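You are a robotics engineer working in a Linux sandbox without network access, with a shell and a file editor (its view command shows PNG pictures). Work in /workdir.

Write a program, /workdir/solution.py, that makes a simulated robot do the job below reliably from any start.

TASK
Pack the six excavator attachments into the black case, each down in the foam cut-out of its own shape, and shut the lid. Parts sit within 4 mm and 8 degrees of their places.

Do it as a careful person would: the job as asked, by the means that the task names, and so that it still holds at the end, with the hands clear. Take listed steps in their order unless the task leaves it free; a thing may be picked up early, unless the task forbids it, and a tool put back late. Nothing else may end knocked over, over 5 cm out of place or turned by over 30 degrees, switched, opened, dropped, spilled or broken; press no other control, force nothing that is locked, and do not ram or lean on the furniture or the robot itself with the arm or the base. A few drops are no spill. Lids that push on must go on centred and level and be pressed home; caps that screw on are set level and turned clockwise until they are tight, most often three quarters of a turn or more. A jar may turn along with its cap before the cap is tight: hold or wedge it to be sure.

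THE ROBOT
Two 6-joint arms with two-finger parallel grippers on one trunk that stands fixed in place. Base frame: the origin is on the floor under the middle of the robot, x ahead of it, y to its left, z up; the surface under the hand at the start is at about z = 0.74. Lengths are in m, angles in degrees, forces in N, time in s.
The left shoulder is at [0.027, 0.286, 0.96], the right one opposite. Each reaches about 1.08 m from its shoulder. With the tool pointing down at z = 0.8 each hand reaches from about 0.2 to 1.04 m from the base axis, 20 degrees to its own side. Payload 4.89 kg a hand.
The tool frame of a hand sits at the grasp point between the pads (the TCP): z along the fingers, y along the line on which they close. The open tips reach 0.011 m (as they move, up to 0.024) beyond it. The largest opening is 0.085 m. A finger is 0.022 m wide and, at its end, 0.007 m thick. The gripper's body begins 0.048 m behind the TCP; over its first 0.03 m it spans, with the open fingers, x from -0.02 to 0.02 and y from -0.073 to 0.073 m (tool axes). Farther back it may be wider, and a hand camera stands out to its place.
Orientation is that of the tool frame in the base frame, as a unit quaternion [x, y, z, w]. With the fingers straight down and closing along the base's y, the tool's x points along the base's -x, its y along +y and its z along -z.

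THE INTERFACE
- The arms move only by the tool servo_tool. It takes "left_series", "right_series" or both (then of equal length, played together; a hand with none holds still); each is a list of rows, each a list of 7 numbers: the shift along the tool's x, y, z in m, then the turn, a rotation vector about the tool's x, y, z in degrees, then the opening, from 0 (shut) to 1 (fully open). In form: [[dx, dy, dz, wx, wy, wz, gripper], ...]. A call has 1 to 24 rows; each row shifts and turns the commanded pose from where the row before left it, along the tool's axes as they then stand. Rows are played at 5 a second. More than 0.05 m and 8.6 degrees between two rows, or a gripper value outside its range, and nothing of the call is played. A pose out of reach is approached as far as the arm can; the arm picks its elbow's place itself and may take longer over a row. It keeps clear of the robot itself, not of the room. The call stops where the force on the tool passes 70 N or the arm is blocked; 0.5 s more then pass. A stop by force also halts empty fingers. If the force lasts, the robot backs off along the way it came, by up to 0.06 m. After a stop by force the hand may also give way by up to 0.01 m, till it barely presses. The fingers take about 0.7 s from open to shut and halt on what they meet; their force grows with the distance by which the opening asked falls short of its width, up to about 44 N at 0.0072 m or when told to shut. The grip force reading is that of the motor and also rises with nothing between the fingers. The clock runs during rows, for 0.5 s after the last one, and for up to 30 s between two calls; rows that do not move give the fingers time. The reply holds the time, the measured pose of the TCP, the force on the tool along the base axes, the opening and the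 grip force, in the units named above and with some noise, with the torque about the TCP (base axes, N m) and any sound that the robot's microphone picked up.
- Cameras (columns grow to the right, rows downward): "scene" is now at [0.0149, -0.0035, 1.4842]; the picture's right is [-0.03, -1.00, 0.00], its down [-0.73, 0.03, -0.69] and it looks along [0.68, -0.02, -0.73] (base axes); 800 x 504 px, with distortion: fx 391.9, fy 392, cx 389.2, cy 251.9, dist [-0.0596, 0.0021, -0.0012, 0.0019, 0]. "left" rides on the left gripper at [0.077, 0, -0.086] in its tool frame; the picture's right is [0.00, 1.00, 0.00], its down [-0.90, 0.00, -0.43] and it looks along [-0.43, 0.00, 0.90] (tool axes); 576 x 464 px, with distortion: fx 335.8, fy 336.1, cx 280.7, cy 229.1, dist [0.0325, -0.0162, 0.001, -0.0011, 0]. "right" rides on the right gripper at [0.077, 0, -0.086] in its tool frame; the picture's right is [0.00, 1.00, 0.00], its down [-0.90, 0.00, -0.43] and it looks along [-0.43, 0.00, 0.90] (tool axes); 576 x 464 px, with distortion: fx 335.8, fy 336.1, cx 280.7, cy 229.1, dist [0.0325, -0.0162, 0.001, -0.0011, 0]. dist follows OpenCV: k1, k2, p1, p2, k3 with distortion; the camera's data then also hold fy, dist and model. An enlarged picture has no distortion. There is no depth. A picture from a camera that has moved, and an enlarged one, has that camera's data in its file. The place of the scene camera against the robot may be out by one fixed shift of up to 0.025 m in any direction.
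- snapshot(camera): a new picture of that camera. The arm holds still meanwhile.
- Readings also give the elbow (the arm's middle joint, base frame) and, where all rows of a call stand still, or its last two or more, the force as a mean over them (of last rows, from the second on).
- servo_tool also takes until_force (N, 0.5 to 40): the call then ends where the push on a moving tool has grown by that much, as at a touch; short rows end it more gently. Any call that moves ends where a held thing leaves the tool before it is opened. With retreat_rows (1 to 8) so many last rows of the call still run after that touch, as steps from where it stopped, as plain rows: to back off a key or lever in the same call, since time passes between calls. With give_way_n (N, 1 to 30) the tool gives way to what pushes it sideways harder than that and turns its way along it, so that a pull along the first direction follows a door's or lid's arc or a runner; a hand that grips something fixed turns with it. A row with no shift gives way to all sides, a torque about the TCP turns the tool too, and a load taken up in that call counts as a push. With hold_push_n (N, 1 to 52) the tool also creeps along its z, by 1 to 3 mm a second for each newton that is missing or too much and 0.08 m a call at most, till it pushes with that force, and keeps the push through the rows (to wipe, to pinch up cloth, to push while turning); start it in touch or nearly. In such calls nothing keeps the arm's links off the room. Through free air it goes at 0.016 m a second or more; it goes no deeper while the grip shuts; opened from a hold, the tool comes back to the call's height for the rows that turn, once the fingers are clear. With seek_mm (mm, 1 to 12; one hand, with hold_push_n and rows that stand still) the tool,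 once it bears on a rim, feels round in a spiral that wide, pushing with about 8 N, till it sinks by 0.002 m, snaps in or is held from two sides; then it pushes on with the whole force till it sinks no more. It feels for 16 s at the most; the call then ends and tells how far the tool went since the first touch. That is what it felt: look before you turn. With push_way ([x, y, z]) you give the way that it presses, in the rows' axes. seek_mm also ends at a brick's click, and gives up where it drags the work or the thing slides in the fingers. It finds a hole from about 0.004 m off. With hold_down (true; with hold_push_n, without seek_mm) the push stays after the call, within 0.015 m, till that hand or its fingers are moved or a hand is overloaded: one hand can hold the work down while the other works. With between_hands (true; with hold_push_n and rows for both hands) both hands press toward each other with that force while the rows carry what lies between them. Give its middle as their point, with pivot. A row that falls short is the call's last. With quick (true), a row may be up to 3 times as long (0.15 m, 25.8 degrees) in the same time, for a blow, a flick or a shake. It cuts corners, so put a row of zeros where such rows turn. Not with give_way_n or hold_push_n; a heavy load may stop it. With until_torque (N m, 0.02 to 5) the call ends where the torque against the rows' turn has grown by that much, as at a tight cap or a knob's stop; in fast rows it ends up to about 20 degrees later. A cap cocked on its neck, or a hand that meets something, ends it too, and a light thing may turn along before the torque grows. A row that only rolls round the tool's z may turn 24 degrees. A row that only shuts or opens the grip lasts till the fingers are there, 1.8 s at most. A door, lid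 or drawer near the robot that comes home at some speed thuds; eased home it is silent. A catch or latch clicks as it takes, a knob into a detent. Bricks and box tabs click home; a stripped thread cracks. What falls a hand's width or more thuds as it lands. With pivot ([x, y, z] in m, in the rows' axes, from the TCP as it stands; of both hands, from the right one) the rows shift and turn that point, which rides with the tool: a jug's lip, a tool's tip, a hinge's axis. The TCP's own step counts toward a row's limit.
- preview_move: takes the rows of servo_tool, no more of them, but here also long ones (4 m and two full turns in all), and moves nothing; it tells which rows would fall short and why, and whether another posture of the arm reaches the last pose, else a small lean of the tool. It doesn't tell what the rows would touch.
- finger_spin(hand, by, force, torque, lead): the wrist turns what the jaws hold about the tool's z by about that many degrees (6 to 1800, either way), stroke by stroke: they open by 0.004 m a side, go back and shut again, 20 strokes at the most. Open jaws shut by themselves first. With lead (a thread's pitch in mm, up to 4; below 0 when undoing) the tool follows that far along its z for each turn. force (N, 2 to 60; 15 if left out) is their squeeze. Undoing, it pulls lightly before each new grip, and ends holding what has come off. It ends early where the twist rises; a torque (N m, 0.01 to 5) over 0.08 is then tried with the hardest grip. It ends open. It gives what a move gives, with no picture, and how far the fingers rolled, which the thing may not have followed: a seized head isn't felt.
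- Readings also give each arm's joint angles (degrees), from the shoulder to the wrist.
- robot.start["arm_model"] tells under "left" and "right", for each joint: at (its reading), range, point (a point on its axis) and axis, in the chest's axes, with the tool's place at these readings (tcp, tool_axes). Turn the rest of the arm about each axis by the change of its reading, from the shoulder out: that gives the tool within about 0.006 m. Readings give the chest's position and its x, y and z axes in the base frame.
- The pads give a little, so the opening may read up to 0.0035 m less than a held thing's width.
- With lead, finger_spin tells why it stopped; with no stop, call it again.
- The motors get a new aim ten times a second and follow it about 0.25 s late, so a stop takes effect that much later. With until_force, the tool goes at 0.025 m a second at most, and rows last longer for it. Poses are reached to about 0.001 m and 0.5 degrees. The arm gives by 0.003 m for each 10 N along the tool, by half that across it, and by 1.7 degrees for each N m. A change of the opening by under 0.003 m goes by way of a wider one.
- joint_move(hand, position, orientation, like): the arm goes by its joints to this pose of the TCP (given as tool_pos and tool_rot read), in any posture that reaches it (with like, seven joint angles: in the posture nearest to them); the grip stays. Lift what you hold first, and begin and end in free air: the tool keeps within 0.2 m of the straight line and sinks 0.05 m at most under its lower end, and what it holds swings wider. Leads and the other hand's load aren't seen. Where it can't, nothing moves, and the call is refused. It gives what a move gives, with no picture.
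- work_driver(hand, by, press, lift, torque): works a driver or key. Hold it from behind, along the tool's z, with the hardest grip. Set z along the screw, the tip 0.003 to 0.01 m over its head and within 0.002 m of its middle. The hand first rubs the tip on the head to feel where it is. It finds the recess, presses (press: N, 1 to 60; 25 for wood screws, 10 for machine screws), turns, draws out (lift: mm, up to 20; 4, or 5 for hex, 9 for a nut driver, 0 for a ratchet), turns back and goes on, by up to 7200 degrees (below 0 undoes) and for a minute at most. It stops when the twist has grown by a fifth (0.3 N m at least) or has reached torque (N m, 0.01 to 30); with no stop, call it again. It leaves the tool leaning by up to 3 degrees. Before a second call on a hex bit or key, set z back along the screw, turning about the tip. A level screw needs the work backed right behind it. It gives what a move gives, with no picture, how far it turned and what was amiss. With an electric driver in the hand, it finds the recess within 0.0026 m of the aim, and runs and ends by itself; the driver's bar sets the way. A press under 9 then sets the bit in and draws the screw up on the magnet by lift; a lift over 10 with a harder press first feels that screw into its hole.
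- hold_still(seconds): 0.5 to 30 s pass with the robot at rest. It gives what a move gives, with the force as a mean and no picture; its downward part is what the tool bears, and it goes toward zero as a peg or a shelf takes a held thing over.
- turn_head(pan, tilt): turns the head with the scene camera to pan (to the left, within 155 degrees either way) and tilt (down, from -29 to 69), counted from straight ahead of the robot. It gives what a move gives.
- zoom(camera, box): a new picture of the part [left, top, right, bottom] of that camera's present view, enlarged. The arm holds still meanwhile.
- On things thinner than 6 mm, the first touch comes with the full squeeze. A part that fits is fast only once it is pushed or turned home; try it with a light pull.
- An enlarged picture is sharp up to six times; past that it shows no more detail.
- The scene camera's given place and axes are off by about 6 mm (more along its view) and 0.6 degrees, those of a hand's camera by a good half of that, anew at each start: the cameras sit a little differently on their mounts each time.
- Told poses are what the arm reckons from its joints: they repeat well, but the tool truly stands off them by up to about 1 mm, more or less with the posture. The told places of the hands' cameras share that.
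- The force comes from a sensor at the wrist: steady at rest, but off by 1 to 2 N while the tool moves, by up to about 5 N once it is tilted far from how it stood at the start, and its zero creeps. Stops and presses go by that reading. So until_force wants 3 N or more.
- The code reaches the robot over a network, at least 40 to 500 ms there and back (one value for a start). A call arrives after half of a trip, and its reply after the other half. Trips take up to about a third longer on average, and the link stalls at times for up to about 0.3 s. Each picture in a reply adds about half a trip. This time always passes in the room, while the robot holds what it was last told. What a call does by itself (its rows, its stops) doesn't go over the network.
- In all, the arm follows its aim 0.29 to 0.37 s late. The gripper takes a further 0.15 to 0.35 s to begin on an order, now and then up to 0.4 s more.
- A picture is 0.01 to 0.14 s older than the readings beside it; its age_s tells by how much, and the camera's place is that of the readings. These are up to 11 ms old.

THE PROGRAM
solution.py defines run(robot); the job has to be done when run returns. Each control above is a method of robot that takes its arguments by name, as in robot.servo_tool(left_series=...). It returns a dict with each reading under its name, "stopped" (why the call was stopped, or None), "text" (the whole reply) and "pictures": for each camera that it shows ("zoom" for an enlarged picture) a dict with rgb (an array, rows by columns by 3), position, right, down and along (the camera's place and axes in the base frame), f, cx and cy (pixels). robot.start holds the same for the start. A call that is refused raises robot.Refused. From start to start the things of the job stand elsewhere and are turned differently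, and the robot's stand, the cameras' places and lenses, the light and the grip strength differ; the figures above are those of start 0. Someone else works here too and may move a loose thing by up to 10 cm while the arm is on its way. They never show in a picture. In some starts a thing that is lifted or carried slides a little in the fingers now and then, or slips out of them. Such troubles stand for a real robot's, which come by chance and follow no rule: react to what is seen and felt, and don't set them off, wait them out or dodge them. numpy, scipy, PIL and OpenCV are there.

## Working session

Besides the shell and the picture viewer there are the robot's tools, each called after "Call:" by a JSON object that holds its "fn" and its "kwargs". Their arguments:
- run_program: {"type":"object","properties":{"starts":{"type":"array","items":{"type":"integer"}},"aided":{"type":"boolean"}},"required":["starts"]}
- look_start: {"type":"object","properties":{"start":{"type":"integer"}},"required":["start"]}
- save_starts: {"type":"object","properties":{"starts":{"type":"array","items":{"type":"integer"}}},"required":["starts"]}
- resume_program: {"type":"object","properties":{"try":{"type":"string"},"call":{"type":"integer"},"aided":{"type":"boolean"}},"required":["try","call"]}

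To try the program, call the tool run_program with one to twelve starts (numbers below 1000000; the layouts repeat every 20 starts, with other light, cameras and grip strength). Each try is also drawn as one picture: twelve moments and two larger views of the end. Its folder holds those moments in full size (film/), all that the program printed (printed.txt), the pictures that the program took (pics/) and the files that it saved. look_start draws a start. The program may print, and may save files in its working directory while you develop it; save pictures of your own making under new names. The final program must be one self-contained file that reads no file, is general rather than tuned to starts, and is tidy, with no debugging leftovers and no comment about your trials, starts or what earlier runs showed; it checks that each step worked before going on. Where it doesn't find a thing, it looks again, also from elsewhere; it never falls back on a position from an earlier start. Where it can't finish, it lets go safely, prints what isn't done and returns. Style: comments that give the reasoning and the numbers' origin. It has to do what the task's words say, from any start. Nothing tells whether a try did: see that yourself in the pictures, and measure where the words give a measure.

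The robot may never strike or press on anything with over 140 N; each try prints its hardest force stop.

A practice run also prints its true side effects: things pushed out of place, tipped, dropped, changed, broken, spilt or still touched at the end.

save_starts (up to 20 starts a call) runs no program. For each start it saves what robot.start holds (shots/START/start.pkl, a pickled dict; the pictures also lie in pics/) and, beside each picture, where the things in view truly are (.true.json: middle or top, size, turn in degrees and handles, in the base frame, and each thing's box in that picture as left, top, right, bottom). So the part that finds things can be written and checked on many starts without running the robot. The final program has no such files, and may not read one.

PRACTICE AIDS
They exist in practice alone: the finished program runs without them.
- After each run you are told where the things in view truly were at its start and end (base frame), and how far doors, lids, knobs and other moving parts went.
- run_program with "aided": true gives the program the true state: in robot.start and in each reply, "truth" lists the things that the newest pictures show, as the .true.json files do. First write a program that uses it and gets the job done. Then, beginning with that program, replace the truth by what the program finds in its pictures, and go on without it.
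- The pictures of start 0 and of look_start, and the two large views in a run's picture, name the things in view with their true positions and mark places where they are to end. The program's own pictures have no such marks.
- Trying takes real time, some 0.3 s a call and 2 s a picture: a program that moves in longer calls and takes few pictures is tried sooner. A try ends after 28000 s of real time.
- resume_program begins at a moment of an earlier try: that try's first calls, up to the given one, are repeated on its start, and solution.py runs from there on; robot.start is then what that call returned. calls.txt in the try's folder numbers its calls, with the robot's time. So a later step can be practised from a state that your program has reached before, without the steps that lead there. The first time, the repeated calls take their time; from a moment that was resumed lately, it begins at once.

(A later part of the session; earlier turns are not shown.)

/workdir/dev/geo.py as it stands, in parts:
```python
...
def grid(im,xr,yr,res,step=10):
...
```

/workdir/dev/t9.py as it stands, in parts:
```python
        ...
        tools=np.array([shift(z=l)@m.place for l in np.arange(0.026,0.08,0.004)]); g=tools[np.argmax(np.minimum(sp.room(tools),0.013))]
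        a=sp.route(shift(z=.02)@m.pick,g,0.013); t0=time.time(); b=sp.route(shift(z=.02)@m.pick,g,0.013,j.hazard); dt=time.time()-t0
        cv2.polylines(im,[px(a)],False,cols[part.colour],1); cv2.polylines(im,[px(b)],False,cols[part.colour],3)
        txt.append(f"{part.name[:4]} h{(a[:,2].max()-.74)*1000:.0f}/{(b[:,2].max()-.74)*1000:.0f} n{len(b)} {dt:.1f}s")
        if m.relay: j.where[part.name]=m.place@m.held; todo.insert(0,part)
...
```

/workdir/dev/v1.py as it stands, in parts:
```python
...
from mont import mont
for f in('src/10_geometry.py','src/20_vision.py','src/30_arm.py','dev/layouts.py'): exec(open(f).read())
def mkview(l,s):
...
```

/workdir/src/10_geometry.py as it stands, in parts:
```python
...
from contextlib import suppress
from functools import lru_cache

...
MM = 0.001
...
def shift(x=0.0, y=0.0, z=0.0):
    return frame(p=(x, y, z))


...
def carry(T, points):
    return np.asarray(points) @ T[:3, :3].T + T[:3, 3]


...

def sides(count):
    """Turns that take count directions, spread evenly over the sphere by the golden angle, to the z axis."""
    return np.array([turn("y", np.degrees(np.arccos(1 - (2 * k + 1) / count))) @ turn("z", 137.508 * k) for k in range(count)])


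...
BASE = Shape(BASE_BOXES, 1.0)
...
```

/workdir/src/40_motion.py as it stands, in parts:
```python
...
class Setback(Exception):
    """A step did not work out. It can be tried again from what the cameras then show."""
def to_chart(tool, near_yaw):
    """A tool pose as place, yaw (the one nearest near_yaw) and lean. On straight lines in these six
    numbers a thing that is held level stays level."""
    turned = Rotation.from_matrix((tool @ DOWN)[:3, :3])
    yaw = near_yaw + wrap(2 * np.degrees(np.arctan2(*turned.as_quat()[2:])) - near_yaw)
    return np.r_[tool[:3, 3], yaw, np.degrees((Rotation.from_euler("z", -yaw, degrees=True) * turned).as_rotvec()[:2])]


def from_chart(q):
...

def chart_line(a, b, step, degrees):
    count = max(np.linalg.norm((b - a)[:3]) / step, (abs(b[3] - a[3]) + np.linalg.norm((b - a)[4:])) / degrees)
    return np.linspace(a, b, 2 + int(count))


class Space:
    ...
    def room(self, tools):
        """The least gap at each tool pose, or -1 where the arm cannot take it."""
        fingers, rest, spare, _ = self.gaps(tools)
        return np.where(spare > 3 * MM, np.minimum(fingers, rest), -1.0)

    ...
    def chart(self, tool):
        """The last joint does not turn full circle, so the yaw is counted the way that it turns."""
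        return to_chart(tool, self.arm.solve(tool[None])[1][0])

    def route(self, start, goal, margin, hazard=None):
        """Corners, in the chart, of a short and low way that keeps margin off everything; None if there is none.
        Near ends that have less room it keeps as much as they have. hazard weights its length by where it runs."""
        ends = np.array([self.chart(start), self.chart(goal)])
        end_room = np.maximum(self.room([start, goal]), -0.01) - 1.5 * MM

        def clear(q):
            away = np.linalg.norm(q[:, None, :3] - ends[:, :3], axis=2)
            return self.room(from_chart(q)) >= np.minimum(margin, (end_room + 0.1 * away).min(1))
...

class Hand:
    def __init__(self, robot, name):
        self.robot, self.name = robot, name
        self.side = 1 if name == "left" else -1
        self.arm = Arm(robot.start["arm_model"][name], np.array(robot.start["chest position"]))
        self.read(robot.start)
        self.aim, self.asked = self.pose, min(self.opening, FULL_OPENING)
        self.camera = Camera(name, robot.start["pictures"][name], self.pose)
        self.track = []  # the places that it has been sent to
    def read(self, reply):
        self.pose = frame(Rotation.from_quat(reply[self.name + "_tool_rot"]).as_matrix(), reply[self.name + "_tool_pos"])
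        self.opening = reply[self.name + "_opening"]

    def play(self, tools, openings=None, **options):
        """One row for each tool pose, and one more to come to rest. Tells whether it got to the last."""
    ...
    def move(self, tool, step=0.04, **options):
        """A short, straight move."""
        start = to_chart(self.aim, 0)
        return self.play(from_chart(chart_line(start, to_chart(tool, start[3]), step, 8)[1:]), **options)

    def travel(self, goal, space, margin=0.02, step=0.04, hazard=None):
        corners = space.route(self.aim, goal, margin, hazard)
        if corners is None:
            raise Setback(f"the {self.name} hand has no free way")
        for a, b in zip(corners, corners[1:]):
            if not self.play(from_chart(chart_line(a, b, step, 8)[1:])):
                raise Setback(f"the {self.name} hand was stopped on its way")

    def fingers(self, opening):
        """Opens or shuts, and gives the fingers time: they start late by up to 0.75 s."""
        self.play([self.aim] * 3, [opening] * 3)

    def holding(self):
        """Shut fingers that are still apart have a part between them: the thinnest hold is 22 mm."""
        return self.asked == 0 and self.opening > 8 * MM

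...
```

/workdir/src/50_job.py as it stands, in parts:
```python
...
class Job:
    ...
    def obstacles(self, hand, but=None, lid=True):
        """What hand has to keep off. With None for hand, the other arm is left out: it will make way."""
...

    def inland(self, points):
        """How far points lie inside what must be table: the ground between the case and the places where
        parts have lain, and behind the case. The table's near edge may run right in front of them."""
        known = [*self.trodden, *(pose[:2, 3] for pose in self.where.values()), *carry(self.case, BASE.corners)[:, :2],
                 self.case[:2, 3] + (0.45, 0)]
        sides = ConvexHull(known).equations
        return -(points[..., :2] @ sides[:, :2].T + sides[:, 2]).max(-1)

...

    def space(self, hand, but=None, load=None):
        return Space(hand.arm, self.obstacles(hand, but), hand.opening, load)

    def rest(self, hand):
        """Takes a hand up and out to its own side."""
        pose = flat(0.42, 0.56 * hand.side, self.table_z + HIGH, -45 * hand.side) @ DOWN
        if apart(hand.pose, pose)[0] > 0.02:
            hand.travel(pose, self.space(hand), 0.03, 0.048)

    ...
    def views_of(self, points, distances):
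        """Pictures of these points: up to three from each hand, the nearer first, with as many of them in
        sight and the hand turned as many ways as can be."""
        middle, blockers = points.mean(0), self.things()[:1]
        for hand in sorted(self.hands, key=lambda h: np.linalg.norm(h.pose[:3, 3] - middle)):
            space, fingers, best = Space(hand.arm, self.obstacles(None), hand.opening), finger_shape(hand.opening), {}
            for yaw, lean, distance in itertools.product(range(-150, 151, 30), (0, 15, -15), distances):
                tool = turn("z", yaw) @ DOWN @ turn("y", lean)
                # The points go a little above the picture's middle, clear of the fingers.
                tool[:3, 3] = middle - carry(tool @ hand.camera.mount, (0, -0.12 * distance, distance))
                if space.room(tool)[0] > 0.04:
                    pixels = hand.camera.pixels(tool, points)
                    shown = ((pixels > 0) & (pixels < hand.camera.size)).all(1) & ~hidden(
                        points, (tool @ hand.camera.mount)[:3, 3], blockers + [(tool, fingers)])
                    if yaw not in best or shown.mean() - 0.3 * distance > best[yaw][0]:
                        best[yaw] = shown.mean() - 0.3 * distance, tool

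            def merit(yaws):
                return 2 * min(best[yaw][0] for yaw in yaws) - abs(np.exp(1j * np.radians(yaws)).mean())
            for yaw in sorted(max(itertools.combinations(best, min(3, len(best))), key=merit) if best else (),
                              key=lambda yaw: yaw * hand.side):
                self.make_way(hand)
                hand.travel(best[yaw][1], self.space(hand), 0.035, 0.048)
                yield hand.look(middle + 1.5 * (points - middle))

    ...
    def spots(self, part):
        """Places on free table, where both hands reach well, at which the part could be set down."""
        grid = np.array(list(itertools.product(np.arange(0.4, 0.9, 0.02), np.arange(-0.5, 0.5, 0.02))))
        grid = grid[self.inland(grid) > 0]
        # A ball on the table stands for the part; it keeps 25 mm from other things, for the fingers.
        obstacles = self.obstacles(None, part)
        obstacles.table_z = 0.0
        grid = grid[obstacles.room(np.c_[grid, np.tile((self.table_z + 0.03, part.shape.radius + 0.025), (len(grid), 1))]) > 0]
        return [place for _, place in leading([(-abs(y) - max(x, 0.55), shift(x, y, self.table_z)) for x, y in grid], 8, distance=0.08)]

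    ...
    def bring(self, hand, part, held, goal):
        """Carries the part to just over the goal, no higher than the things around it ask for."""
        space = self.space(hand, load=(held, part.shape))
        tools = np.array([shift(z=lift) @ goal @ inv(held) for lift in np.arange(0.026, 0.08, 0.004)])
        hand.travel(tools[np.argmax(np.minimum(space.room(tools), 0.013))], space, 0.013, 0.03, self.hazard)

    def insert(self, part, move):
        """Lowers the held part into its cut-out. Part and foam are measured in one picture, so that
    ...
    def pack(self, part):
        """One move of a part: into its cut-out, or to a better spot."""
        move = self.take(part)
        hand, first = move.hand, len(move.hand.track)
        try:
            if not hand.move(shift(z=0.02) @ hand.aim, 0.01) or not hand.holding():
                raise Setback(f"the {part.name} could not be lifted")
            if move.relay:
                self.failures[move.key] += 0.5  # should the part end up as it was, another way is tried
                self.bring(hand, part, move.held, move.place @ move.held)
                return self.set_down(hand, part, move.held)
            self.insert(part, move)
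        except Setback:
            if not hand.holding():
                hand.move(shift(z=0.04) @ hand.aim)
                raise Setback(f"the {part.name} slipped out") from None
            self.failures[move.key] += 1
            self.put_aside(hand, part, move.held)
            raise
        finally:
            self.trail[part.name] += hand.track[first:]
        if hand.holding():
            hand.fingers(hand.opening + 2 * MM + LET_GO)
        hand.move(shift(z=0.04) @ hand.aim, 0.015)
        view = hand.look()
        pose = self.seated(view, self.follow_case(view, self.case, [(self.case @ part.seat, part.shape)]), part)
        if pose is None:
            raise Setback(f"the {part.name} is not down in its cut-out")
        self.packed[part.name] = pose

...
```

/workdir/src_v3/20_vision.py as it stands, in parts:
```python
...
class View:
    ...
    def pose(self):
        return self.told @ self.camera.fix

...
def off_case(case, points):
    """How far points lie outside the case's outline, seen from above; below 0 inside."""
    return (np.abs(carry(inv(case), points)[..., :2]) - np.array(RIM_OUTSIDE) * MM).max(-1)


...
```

View /workdir/tmp/v.png

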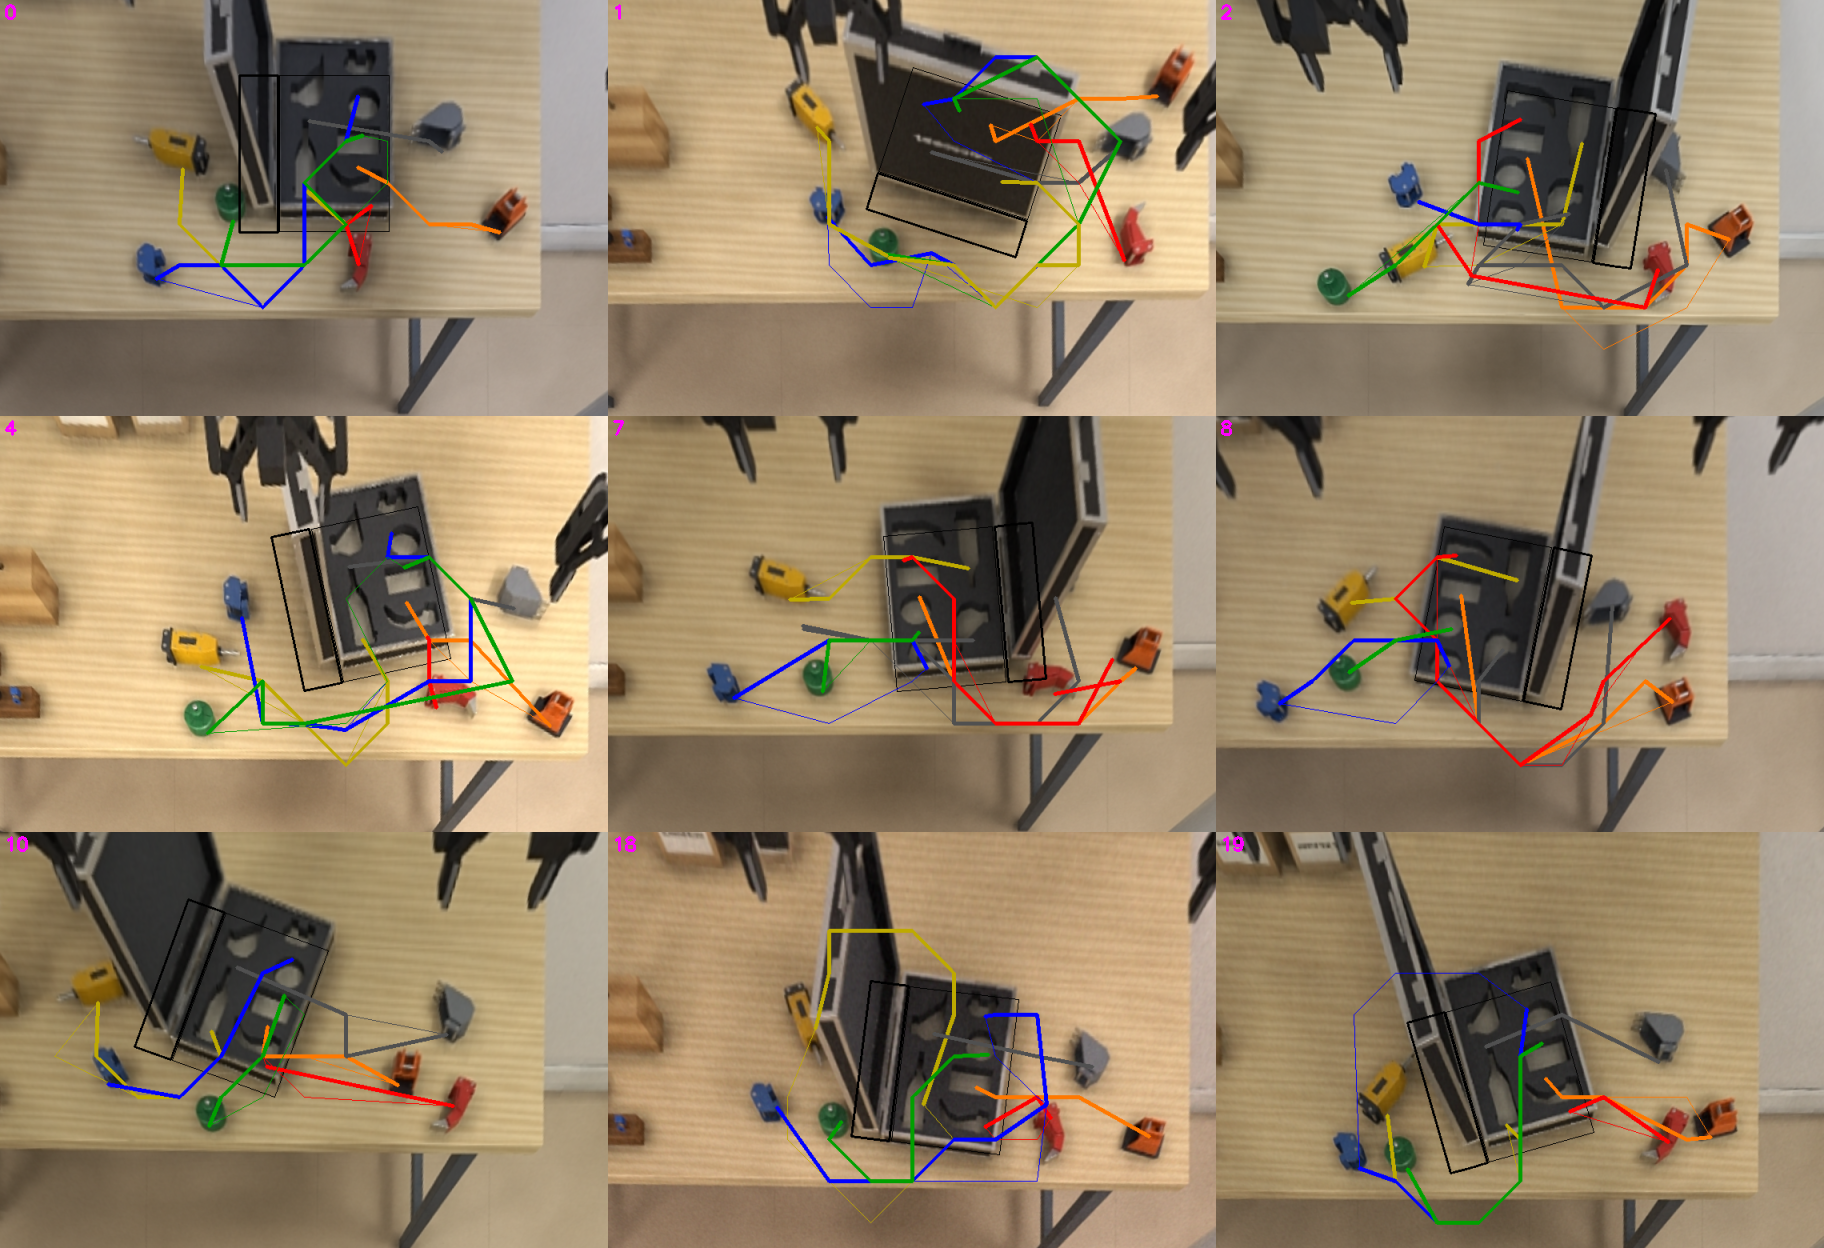

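```bash
cd /workdir && python3 - <<'E'
m='src/40_motion.py'; j='src/50_job.py'
s=open(m).read()
a=s.index('    def route(self, start, goal'); b=s.index('class Hand:')
s=s[:a].rstrip()+'''


class Route:
    """A short way from start to goal that keeps margin off everything, or near ends that have less room, as
    much as they have. With a load, hazard weights the way's length by the places that it leads over."""

    def __init__(self, space, start, goal, margin, hazard=None):
        self.space, self.margin, self.hazard = space, margin, hazard
        self.ends = np.array([space.chart(start), space.chart(goal)])
        self.end_room = np.maximum(space.room([start, goal]), -0.01) - 1.5 * MM

    def clear(self, q):
        away = np.linalg.norm(q[:, None, :3] - self.ends[:, :3], axis=2)
        return self.space.room(from_chart(q)) >= np.minimum(self.margin, (self.end_room + 0.1 * away).min(1))

    def free(self, corners):
        return self.clear(through(corners, 0.012, 5)).all()

    def cost(self, a, b):
        d, weight = b - a, 1
        if self.hazard:  # a load that falls aslant is likelier to topple
            q = np.linspace(a, b, 15)[1::2]
            weight = (self.hazard(q[..., :3]) + ((q[..., 4:] - self.ends[1, 4:]) ** 2).sum(-1) / 12 ** 2).mean(0)
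        return weight * np.linalg.norm(d * np.repeat((1, 0.001), 3), axis=-1) + 2 * np.abs(d[..., 2]) + 0.005

    def network(self):
        """Poses over and behind both ends and on a grid, each in three attitudes, and the legs between them."""
        ends, table_z = self.ends, self.space.obstacles.table_z
        places = [tool[:3, 3] + (0, 0, up) - back * tool[:3, 2] for tool in from_chart(ends)
                  for up, back in ((0.015, 0), (0.03, 0), (0.06, 0), (0.12, 0), (0, 0.04), (0, 0.1), (0, 0.2))]
        low = max(ends[:, 2].min(), table_z + 0.06)
        heights = np.r_[low + np.array([0, 0.028, 0.05]), table_z + np.array([0.17, 0.25, 0.33, 0.41])]
        places += itertools.product(np.arange(0.35, 1.0, 0.08), np.arange(-0.48, 0.5, 0.08), heights)
        nodes = np.array([np.r_[place, q[3:]] for q in (*ends, ends.mean(0)) for place in places])
        nodes = np.r_[ends, nodes[self.clear(nodes)]]
        legs = cKDTree(nodes[:, :3]).query_pairs(0.25, output_type="ndarray")
        d = nodes[legs[:, 0]] - nodes[legs[:, 1]]
        length, turned = np.linalg.norm(d[:, :3], axis=1), d[:, 3:].any(1)
        return nodes, legs[(legs[:, 0] < 2) | (length < np.where(turned, 1e-6, 0.125))]

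    def search(self):
        """The cheapest way through the network. Only the legs that it would use are checked."""
        nodes, legs = self.network()
        graph, checked = csr_matrix((self.cost(*nodes[legs.T]), legs.T), (len(nodes),) * 2), set()
        while True:
            before = dijkstra(graph, directed=False, indices=0, return_predecessors=True)[1]
            if before[1] < 0:
                raise Setback("a hand has no free way")
            path = [1]
            while path[0]:
                path.insert(0, before[path[0]])
            legs = {tuple(sorted(leg)) for leg in zip(path, path[1:])} - checked
            checked |= legs
            blocked = [leg for leg in legs if not self.free(nodes[list(leg)])]
            if not blocked:
                return nodes[path]
            for leg in blocked:
                graph[leg] = np.inf

    def total(self, corners):
        return self.cost(corners[:-1], corners[1:]).sum()

    def cut_short(self, corners):
        if len(corners) < 3:
            return corners
        k = next((k for k in range(len(corners) - 1, 1, -1)
                  if self.total(corners[[0, k]]) < 1.01 * self.total(corners[:k + 1]) and self.free(corners[[0, k]])), 1)
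        return np.r_[corners[:1], self.cut_short(corners[k:])]

    def drawn_in(self, corners):
        """The grid is coarse, and there may be only 7 cm of table in front of the lid. So the corners are shaken,
        a few at a time, and stay where the way is still free and costs less."""
        corners = np.r_[corners[:1], through(corners, 0.1, 90)]
        random = np.random.default_rng(0)
        for size in np.geomspace(1.5, 0.4, 1500 * (len(corners) > 2)):
            first = random.integers(len(corners) - 2)
            stretch = corners[first:first + random.integers(3, 6)]
            trial = stretch.copy()
            trial[1:-1] += size * random.normal(size=6) * (0.012, 0.012, 0.004, 12, 5, 5) * (random.random(6) < 0.6)
            if self.total(trial) < self.total(stretch) - 0.003 and self.free(trial):
                stretch[:] = trial
        return corners

    def corners(self):
        if self.hazard:
            return self.cut_short(self.drawn_in(self.cut_short(self.search())))
        return self.ends if self.free(self.ends) else self.cut_short(self.search())


'''+s[b:]
def sub(a,b):
    global s; assert s.count(a)==1,a; s=s.replace(a,b)
sub('''def chart_line(a, b, step, degrees):
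    count = max(np.linalg.norm((b - a)[:3]) / step, (abs(b[3] - a[3]) + np.linalg.norm((b - a)[4:])) / degrees)
    return np.linspace(a, b, 2 + int(count))
''','''def through(corners, step, degrees):
    """Points at most step and degrees apart on the lines through corners in the chart, without the first."""
    d = np.diff(corners, axis=0)
    counts = np.maximum(np.linalg.norm(d[:, :3], axis=1) / step, (np.abs(d[:, 3]) + np.linalg.norm(d[:, 4:], axis=1)) / degrees)
    return np.vstack([np.linspace(a, b, 2 + int(count))[1:] for a, b, count in zip(corners, corners[1:], counts)])
''')
sub('chart_line(start, to_chart(tool, start[3]), step, 8)[1:]','through([start, to_chart(tool, start[3])], step, 8)')
a=s.index('    def travel(self'); b=s.index('    def fingers(self')
s=s[:a]+'''    def follow(self, corners, step):
        """Each corner is given twice, so that the arm, which lags, does not cut it."""
        if not self.play(from_chart(through(np.repeat(corners, 2, 0)[1:-1], step, 8))):
            raise Setback(f"the {self.name} hand was stopped on its way")

    def travel(self, goal, space, margin=0.02):
        self.follow(Route(space, self.aim, goal, margin).corners(), 0.048)

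'''+s[b:]
open(m,'w').write(s)
s=open(j).read()
s=s.replace(', 0.03, 0.048)',', 0.03)').replace(', 0.035, 0.048)',', 0.035)')
a=s.index('    def inland(self'); b=s.index('    def space(self')
s=s[:a]+'''    def ground(self):
        """What must be table: all between the case and the places where parts have lain, and behind the case.
        The table's near edge may run right in front of them."""
        return ConvexHull([*self.trodden, *(pose[:2, 3] for pose in self.where.values()),
                           *carry(self.case, BASE.corners)[:, :2], self.case[:2, 3] + (0.45, 0)])

    def hazard(self, ground, points):
        """How bad it is to lose a part at these places; 1 low over open table. Near the ground's edge it may
        fall off the table, from high up it bounces far, and on the case's rim it topples."""
        height = np.maximum(0, points[..., 2] - self.table_z - 0.08)
        return (1 + 8 * np.exp(np.minimum(beyond(ground, points) / 0.025, 2.2)) + 100 * height
                + 2 * (np.abs(off_case(self.case, points)) < 0.025))

'''+s[b:]
sub('grid = grid[self.inland(grid) > 0]','grid = grid[beyond(self.ground(), grid) < 0]')
sub('''        """Carries the part to just over the goal, no higher than the things around it ask for."""''','''        """Lifts the part and carries it to just over the goal, no higher than the things around it ask for."""''')
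sub('''        hand.travel(tools[np.argmax(np.minimum(space.room(tools), 0.013))], space, 0.013, 0.03, self.hazard)
''','''        lifted, over = shift(z=0.02) @ hand.aim, tools[np.argmax(np.minimum(space.room(tools), 0.013))]
        corners = Route(space, lifted, over, 0.013, partial(self.hazard, self.ground())).corners()
        if not hand.move(lifted, 0.01) or not hand.holding():
            raise Setback(f"the {part.name} could not be lifted")
        hand.follow(corners, 0.03)
''')
sub('''            if not hand.move(shift(z=0.02) @ hand.aim, 0.01) or not hand.holding():
                raise Setback(f"the {part.name} could not be lifted")
            if move.relay:''','''            if move.relay:''')
open(j,'w').write(s)
g='src/10_geometry.py'; s=open(g).read()
sub('import lru_cache','import lru_cache, partial')
sub('''def sides(count):''','''def beyond(hull, points):
    """How far points lie outside a convex hull on the table; below 0 inside."""
    return (points[..., :2] @ hull.equations[:, :2].T + hull.equations[:, 2]).max(-1)


def sides(count):''')
open(g,'w').write(s)
s=open('dev/t9.py').read()
sub("a=sp.route(shift(z=.02)@m.pick,g,0.013); t0=time.time(); b=sp.route(shift(z=.02)@m.pick,g,0.013,j.hazard); dt=time.time()-t0","rt=Route(sp,shift(z=.02)@m.pick,g,0.013,partial(j.hazard,j.ground())); a=rt.cut_short(rt.search()); t0=time.time(); b=rt.corners(); dt=time.time()-t0")
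sub('n{len(b)} {dt:.1f}s','n{len(b)} r{len(through(b,.03,8))} l{np.linalg.norm(b[:,4:]-b[-1,4:],axis=1).max():.0f} c{rt.total(a):.1f}>{rt.total(b):.1f} {dt:.1f}s')
open('dev/t9.py','w').write(s)
E
python3 dev/t9.py 0 1 2 4 7 8 10 18 19
```

```text
0 comp h92/90 n7 r24 l6 c1.4>1.0 1.9s|brea h114/92 n10 r33 l6 c6.3>2.1 4.0s|buck h89/86 n5 r20 l5 c0.8>0.7 2.6s|ripp h102/90 n4 r13 l3 c0.8>0.5 2.0s|coup h112/103 n10 r30 l8 c3.7>2.2 4.3s|magn h123/104 n10 r31 l12 c2.8>1.8 3.6s
1 comp h92/90 n6 r14 l3 c1.1>0.9 1.7s|buck h92/90 n5 r15 l2 c0.9>0.8 2.2s|ripp h90/89 n7 r30 l5 c1.7>1.5 1.7s|coup h170/86 n3 r8 l9 c4.9>1.3 3.6s|coup h250/222 n9 r32 l13 c10.6>6.6 3.5s|magn h250/207 n9 r27 l13 c10.6>6.4 2.5s|brea h68/68 n6 r34 l12 c4.1>2.3 6.1s|brea h330/321 n11 r27 l8 c15.7>11.1 3.5s
2 comp h330/315 n8 r31 l6 c12.4>10.4 2.5s|brea h92/89 n7 r31 l2 c1.4>0.9 2.9s|buck h89/89 n9 r30 l13 c5.8>3.2 3.6s|buck h88/85 n5 r11 l2 c0.8>0.7 1.7s|ripp h68/69 n6 r16 l12 c6.1>2.4 4.2s|ripp h114/108 n6 r20 l5 c1.5>1.1 2.8s|coup h89/87 n4 r19 l3 c0.7>0.6 1.5s|magn h108/99 n6 r17 l6 c1.4>1.2 1.3s
4 comp h92/90 n5 r20 l3 c1.3>1.1 1.8s|brea h250/209 n8 r33 l8 c8.2>5.3 4.1s|buck h88/87 n6 r24 l3 c1.0>0.8 2.4s|ripp h90/90 n4 r22 l2 c0.7>0.6 2.2s|coup h67/67 n5 r17 l8 c1.6>1.0 2.4s|coup h89/88 n9 r28 l5 c1.8>1.3 2.2s|magn h108/98 n15 r40 l7 c3.8>2.4 3.5s
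7 comp h330/307 n9 r29 l6 c13.9>10.5 3.2s|brea h92/90 n7 r20 l5 c1.4>1.1 2.4s|buck h330/308 n11 r36 l6 c13.7>10.5 3.3s|buck h88/85 n4 r12 l2 c0.6>0.6 2.1s|ripp h71/71 n6 r25 l5 c2.4>1.0 2.0s|ripp h330/306 n10 r34 l9 c12.4>10.0 3.6s|coup h89/88 n6 r18 l2 c1.2>1.1 1.6s|magn h99/96 n5 r10 l1 c0.8>0.7 1.7s
8 comp h330/315 n8 r33 l10 c13.9>10.7 2.7s|brea h90/88 n6 r26 l3 c1.1>0.9 4.3s|buck h330/313 n10 r26 l8 c12.9>9.8 3.1s|ripp h69/69 n4 r25 l2 c1.4>1.4 2.2s|ripp h330/314 n9 r36 l6 c14.1>10.5 3.7s|coup h111/104 n7 r18 l3 c1.7>1.4 2.0s|magn h108/98 n5 r10 l1 c0.8>0.6 1.4s
10 comp h92/90 n5 r14 l2 c0.8>0.6 1.7s|brea h92/90 n9 r43 l19 c6.5>2.5 6.3s|buck h90/88 n4 r18 l9 c1.3>1.2 1.6s|ripp h100/89 n5 r16 l3 c1.4>1.1 2.0s|coup h111/107 n8 r22 l3 c2.5>2.0 4.6s|magn h133/125 n7 r14 l4 c2.0>1.7 2.9s
18 comp h92/90 n5 r31 l2 c1.6>1.3 2.5s|brea h330/314 n12 r45 l8 c15.1>10.7 3.7s|buck h88/85 n6 r16 l4 c0.8>0.7 1.4s|ripp h100/88 n5 r17 l3 c0.9>0.6 2.2s|coup h330/300 n10 r30 l8 c14.4>10.8 2.8s|coup h89/87 n5 r11 l3 c0.6>0.5 1.7s|magn h330/319 n8 r32 l16 c13.7>11.0 3.5s
19 comp h94/92 n7 r32 l5 c1.9>1.5 2.4s|brea h330/308 n10 r25 l9 c11.8>9.7 3.2s|buck h88/86 n6 r15 l4 c1.0>0.8 1.7s|ripp h100/88 n5 r11 l4 c0.8>0.6 1.6s|coup h330/314 n8 r29 l9 c13.4>10.6 2.6s|magn h330/319 n8 r26 l8 c12.7>10.7 2.3s
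```

View /workdir/tmp/v.png

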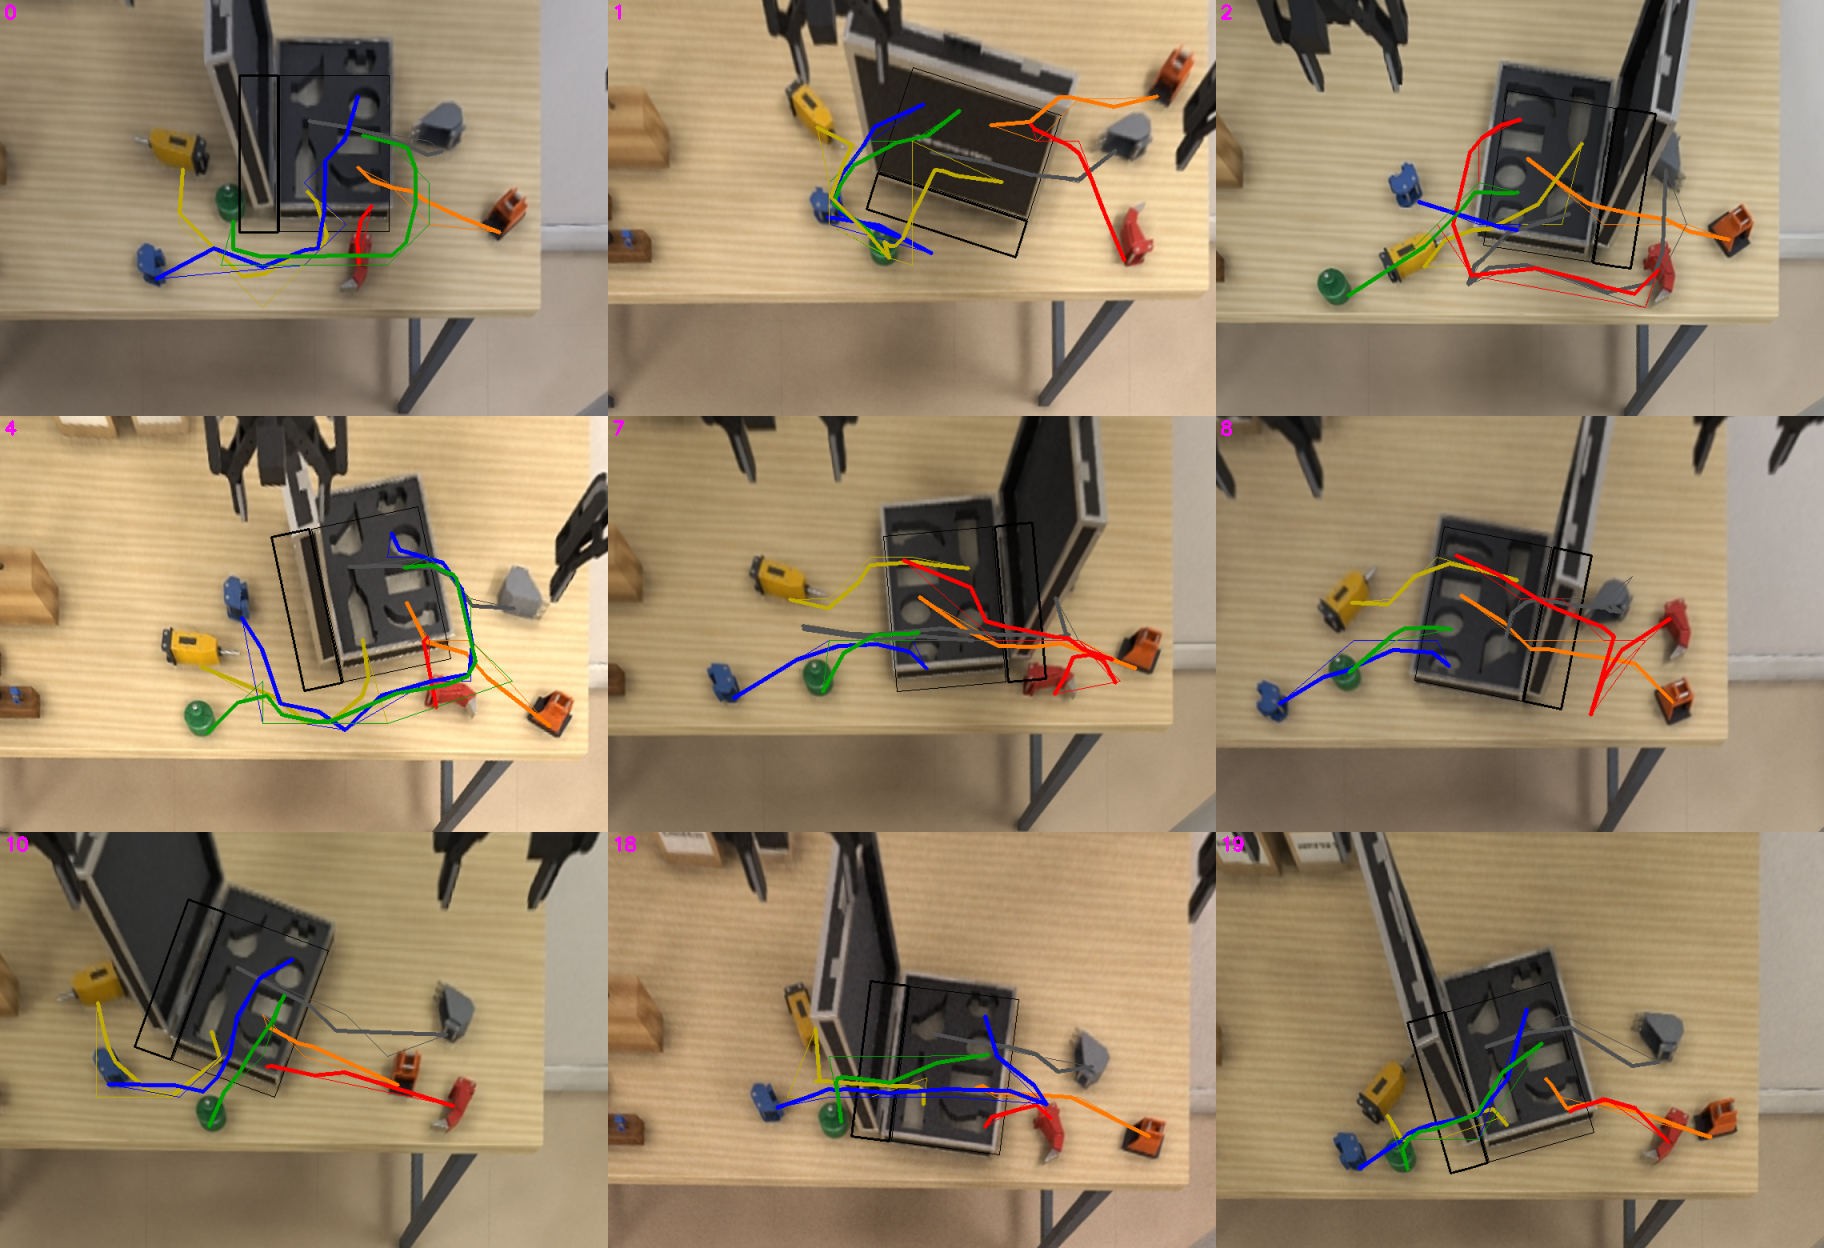

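```bash
cd /workdir && python3 - <<'E'
m='src/40_motion.py'
s=open(m).read()
def sub(a,b):
    global s; assert s.count(a)==1,a; s=s.replace(a,b)
sub('''    def cost(self, a, b):
        d, weight = b - a, 1
        if self.hazard:  #''','''    def cost(self, a, b, weighted=True):
        d, weight = b - a, 1
        if self.hazard and weighted:  #''')
sub('''    def search(self):
        """The cheapest way through the network. Only the legs that it would use are checked."""
        nodes, legs = self.network()
        graph, checked = csr_matrix((self.cost(*nodes[legs.T]), legs.T)''','''    def search(self, nodes, legs, weighted=False):
        """The cheapest way through a network. Only the legs that it would use are checked."""
        graph, checked = csr_matrix((self.cost(*nodes[legs.T], weighted), legs.T)''')
sub('''        if self.hazard:
            return self.cut_short(self.drawn_in(self.cut_short(self.search())))
        return self.ends if self.free(self.ends) else self.cut_short(self.search())
''','''        if not self.hazard:
            return self.ends if self.free(self.ends) else self.cut_short(self.search(*self.network()))
        # Which side of the lid is best shows only when the ways have been drawn in.
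        network = self.network()
        ways = [self.drawn_in(self.cut_short(self.search(*network, weighted))) for weighted in (False, True)]
        self.dbg=[round(self.total(w),1) for w in ways]
        return self.cut_short(min(ways, key=self.total))
''')
open(m,'w').write(s)
s=open('dev/t9.py').read()
sub("a=rt.cut_short(rt.search());","a=rt.cut_short(rt.search(*rt.network()));")
sub("c{rt.total(a):.1f}>{rt.total(b):.1f}","c{rt.dbg[0]}/{rt.dbg[1]}")
open('dev/t9.py','w').write(s)
E
python3 dev/t9.py 1 2 4 7 8 11 15 18 19
```

```text
1 comp h92/90 n6 r14 l3 c0.9/0.9 2.6s|buck h92/90 n5 r15 l2 c0.8/0.8 3.6s|ripp h90/89 n4 r21 l3 c1.5/1.5 3.0s|coup h69/92 n5 r10 l11 c1.3/1.4 6.4s|coup h113/222 n9 r32 l13 c9.3/6.7 6.4s|magn h123/207 n9 r27 l13 c9.9/6.5 5.3s|brea h68/68 n6 r34 l12 c2.5/2.3 11.0s|brea h93/89 n11 r35 l24 c9.8/11.1 7.3s
2 comp h94/98 n9 r31 l20 c5.4/10.4 6.0s|brea h92/89 n7 r31 l2 c1.0/0.9 5.5s|buck h89/88 n8 r25 l10 c3.1/3.2 6.9s|buck h88/84 n5 r10 l3 c0.7/0.7 2.9s|ripp h68/69 n6 r16 l12 c2.6/2.4 7.2s|ripp h114/104 n6 r22 l7 c1.0/1.1 5.7s|coup h89/87 n4 r19 l3 c0.6/0.6 2.7s|magn h108/99 n6 r17 l6 c1.3/1.2 2.7s
4 comp h92/90 n5 r20 l3 c1.2/1.1 3.3s|brea h101/89 n10 r39 l16 c3.2/5.3 7.2s|buck h88/85 n6 r21 l5 c0.8/0.8 3.9s|ripp h90/90 n4 r22 l2 c0.6/0.6 3.9s|coup h67/67 n5 r17 l8 c1.0/1.0 4.8s|coup h111/88 n9 r28 l5 c1.4/1.3 5.9s|magn h121/98 n15 r40 l7 c2.8/2.4 7.2s
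7 comp h94/102 n9 r38 l26 c5.7/10.5 7.5s|brea h92/90 n7 r20 l5 c1.2/1.2 4.5s|buck h93/96 n12 r39 l10 c4.7/10.5 6.1s|buck h88/85 n4 r12 l2 c0.6/0.6 3.3s|ripp h71/71 n4 r16 l4 c1.0/1.0 3.3s|ripp h112/103 n12 r39 l30 c4.6/10.0 7.7s|coup h89/88 n6 r18 l2 c1.2/1.1 3.3s|magn h99/96 n5 r10 l1 c0.8/0.7 2.6s
8 comp h94/315 n8 r33 l10 c14.3/10.7 6.0s|brea h90/88 n6 r26 l3 c0.9/0.9 7.3s|buck h90/313 n10 r26 l8 c19.0/9.8 5.5s|ripp h69/69 n4 r25 l2 c1.4/1.4 4.0s|ripp h113/314 n9 r36 l6 c16.5/10.5 7.7s|coup h89/104 n7 r18 l3 c1.7/1.4 4.2s|magn h108/97 n6 r10 l3 c0.6/0.6 2.3s
11 comp h92/90 n5 r12 l5 c0.9/0.9 3.7s|brea h91/91 n7 r26 l10 c1.3/1.3 6.8s|buck h89/87 n5 r15 l3 c0.8/0.8 3.5s|ripp h90/91 n6 r14 l7 c1.5/1.6 4.8s|coup h112/109 n8 r22 l9 c1.9/1.9 8.2s|magn h121/112 n8 r21 l7 c2.2/2.1 8.0s
15 comp h92/91 n6 r17 l4 c1.3/1.3 4.4s|brea h92/93 n7 r34 l20 c5.6/5.6 14.6s|buck h110/86 n4 r23 l5 c0.7/0.7 5.2s|ripp h90/106 n7 r19 l4 c2.8/2.0 8.6s|coup h113/105 n6 r23 l4 c1.6/1.6 10.2s|magn h121/114 n7 r16 l7 c2.9/1.9 7.7s
18 comp h92/90 n7 r31 l3 c1.3/1.3 5.1s|brea h114/314 n12 r45 l8 c15.5/10.7 8.5s|buck h88/85 n6 r16 l4 c0.7/0.7 2.1s|ripp h90/88 n5 r17 l3 c0.6/0.6 4.0s|coup h67/300 n10 r30 l8 c21.1/10.8 7.0s|coup h89/87 n5 r11 l3 c0.5/0.5 3.1s|magn h123/319 n8 r32 l16 c11.2/11.0 8.4s
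19 comp h92/92 n7 r32 l5 c1.6/1.5 5.3s|brea h113/308 n10 r25 l9 c19.5/9.7 7.7s|buck h88/86 n6 r15 l4 c0.8/0.8 3.2s|ripp h90/88 n5 r11 l4 c0.6/0.6 3.1s|coup h100/314 n8 r29 l9 c15.1/10.6 5.7s|magn h122/319 n8 r26 l8 c14.7/10.7 6.4s
```

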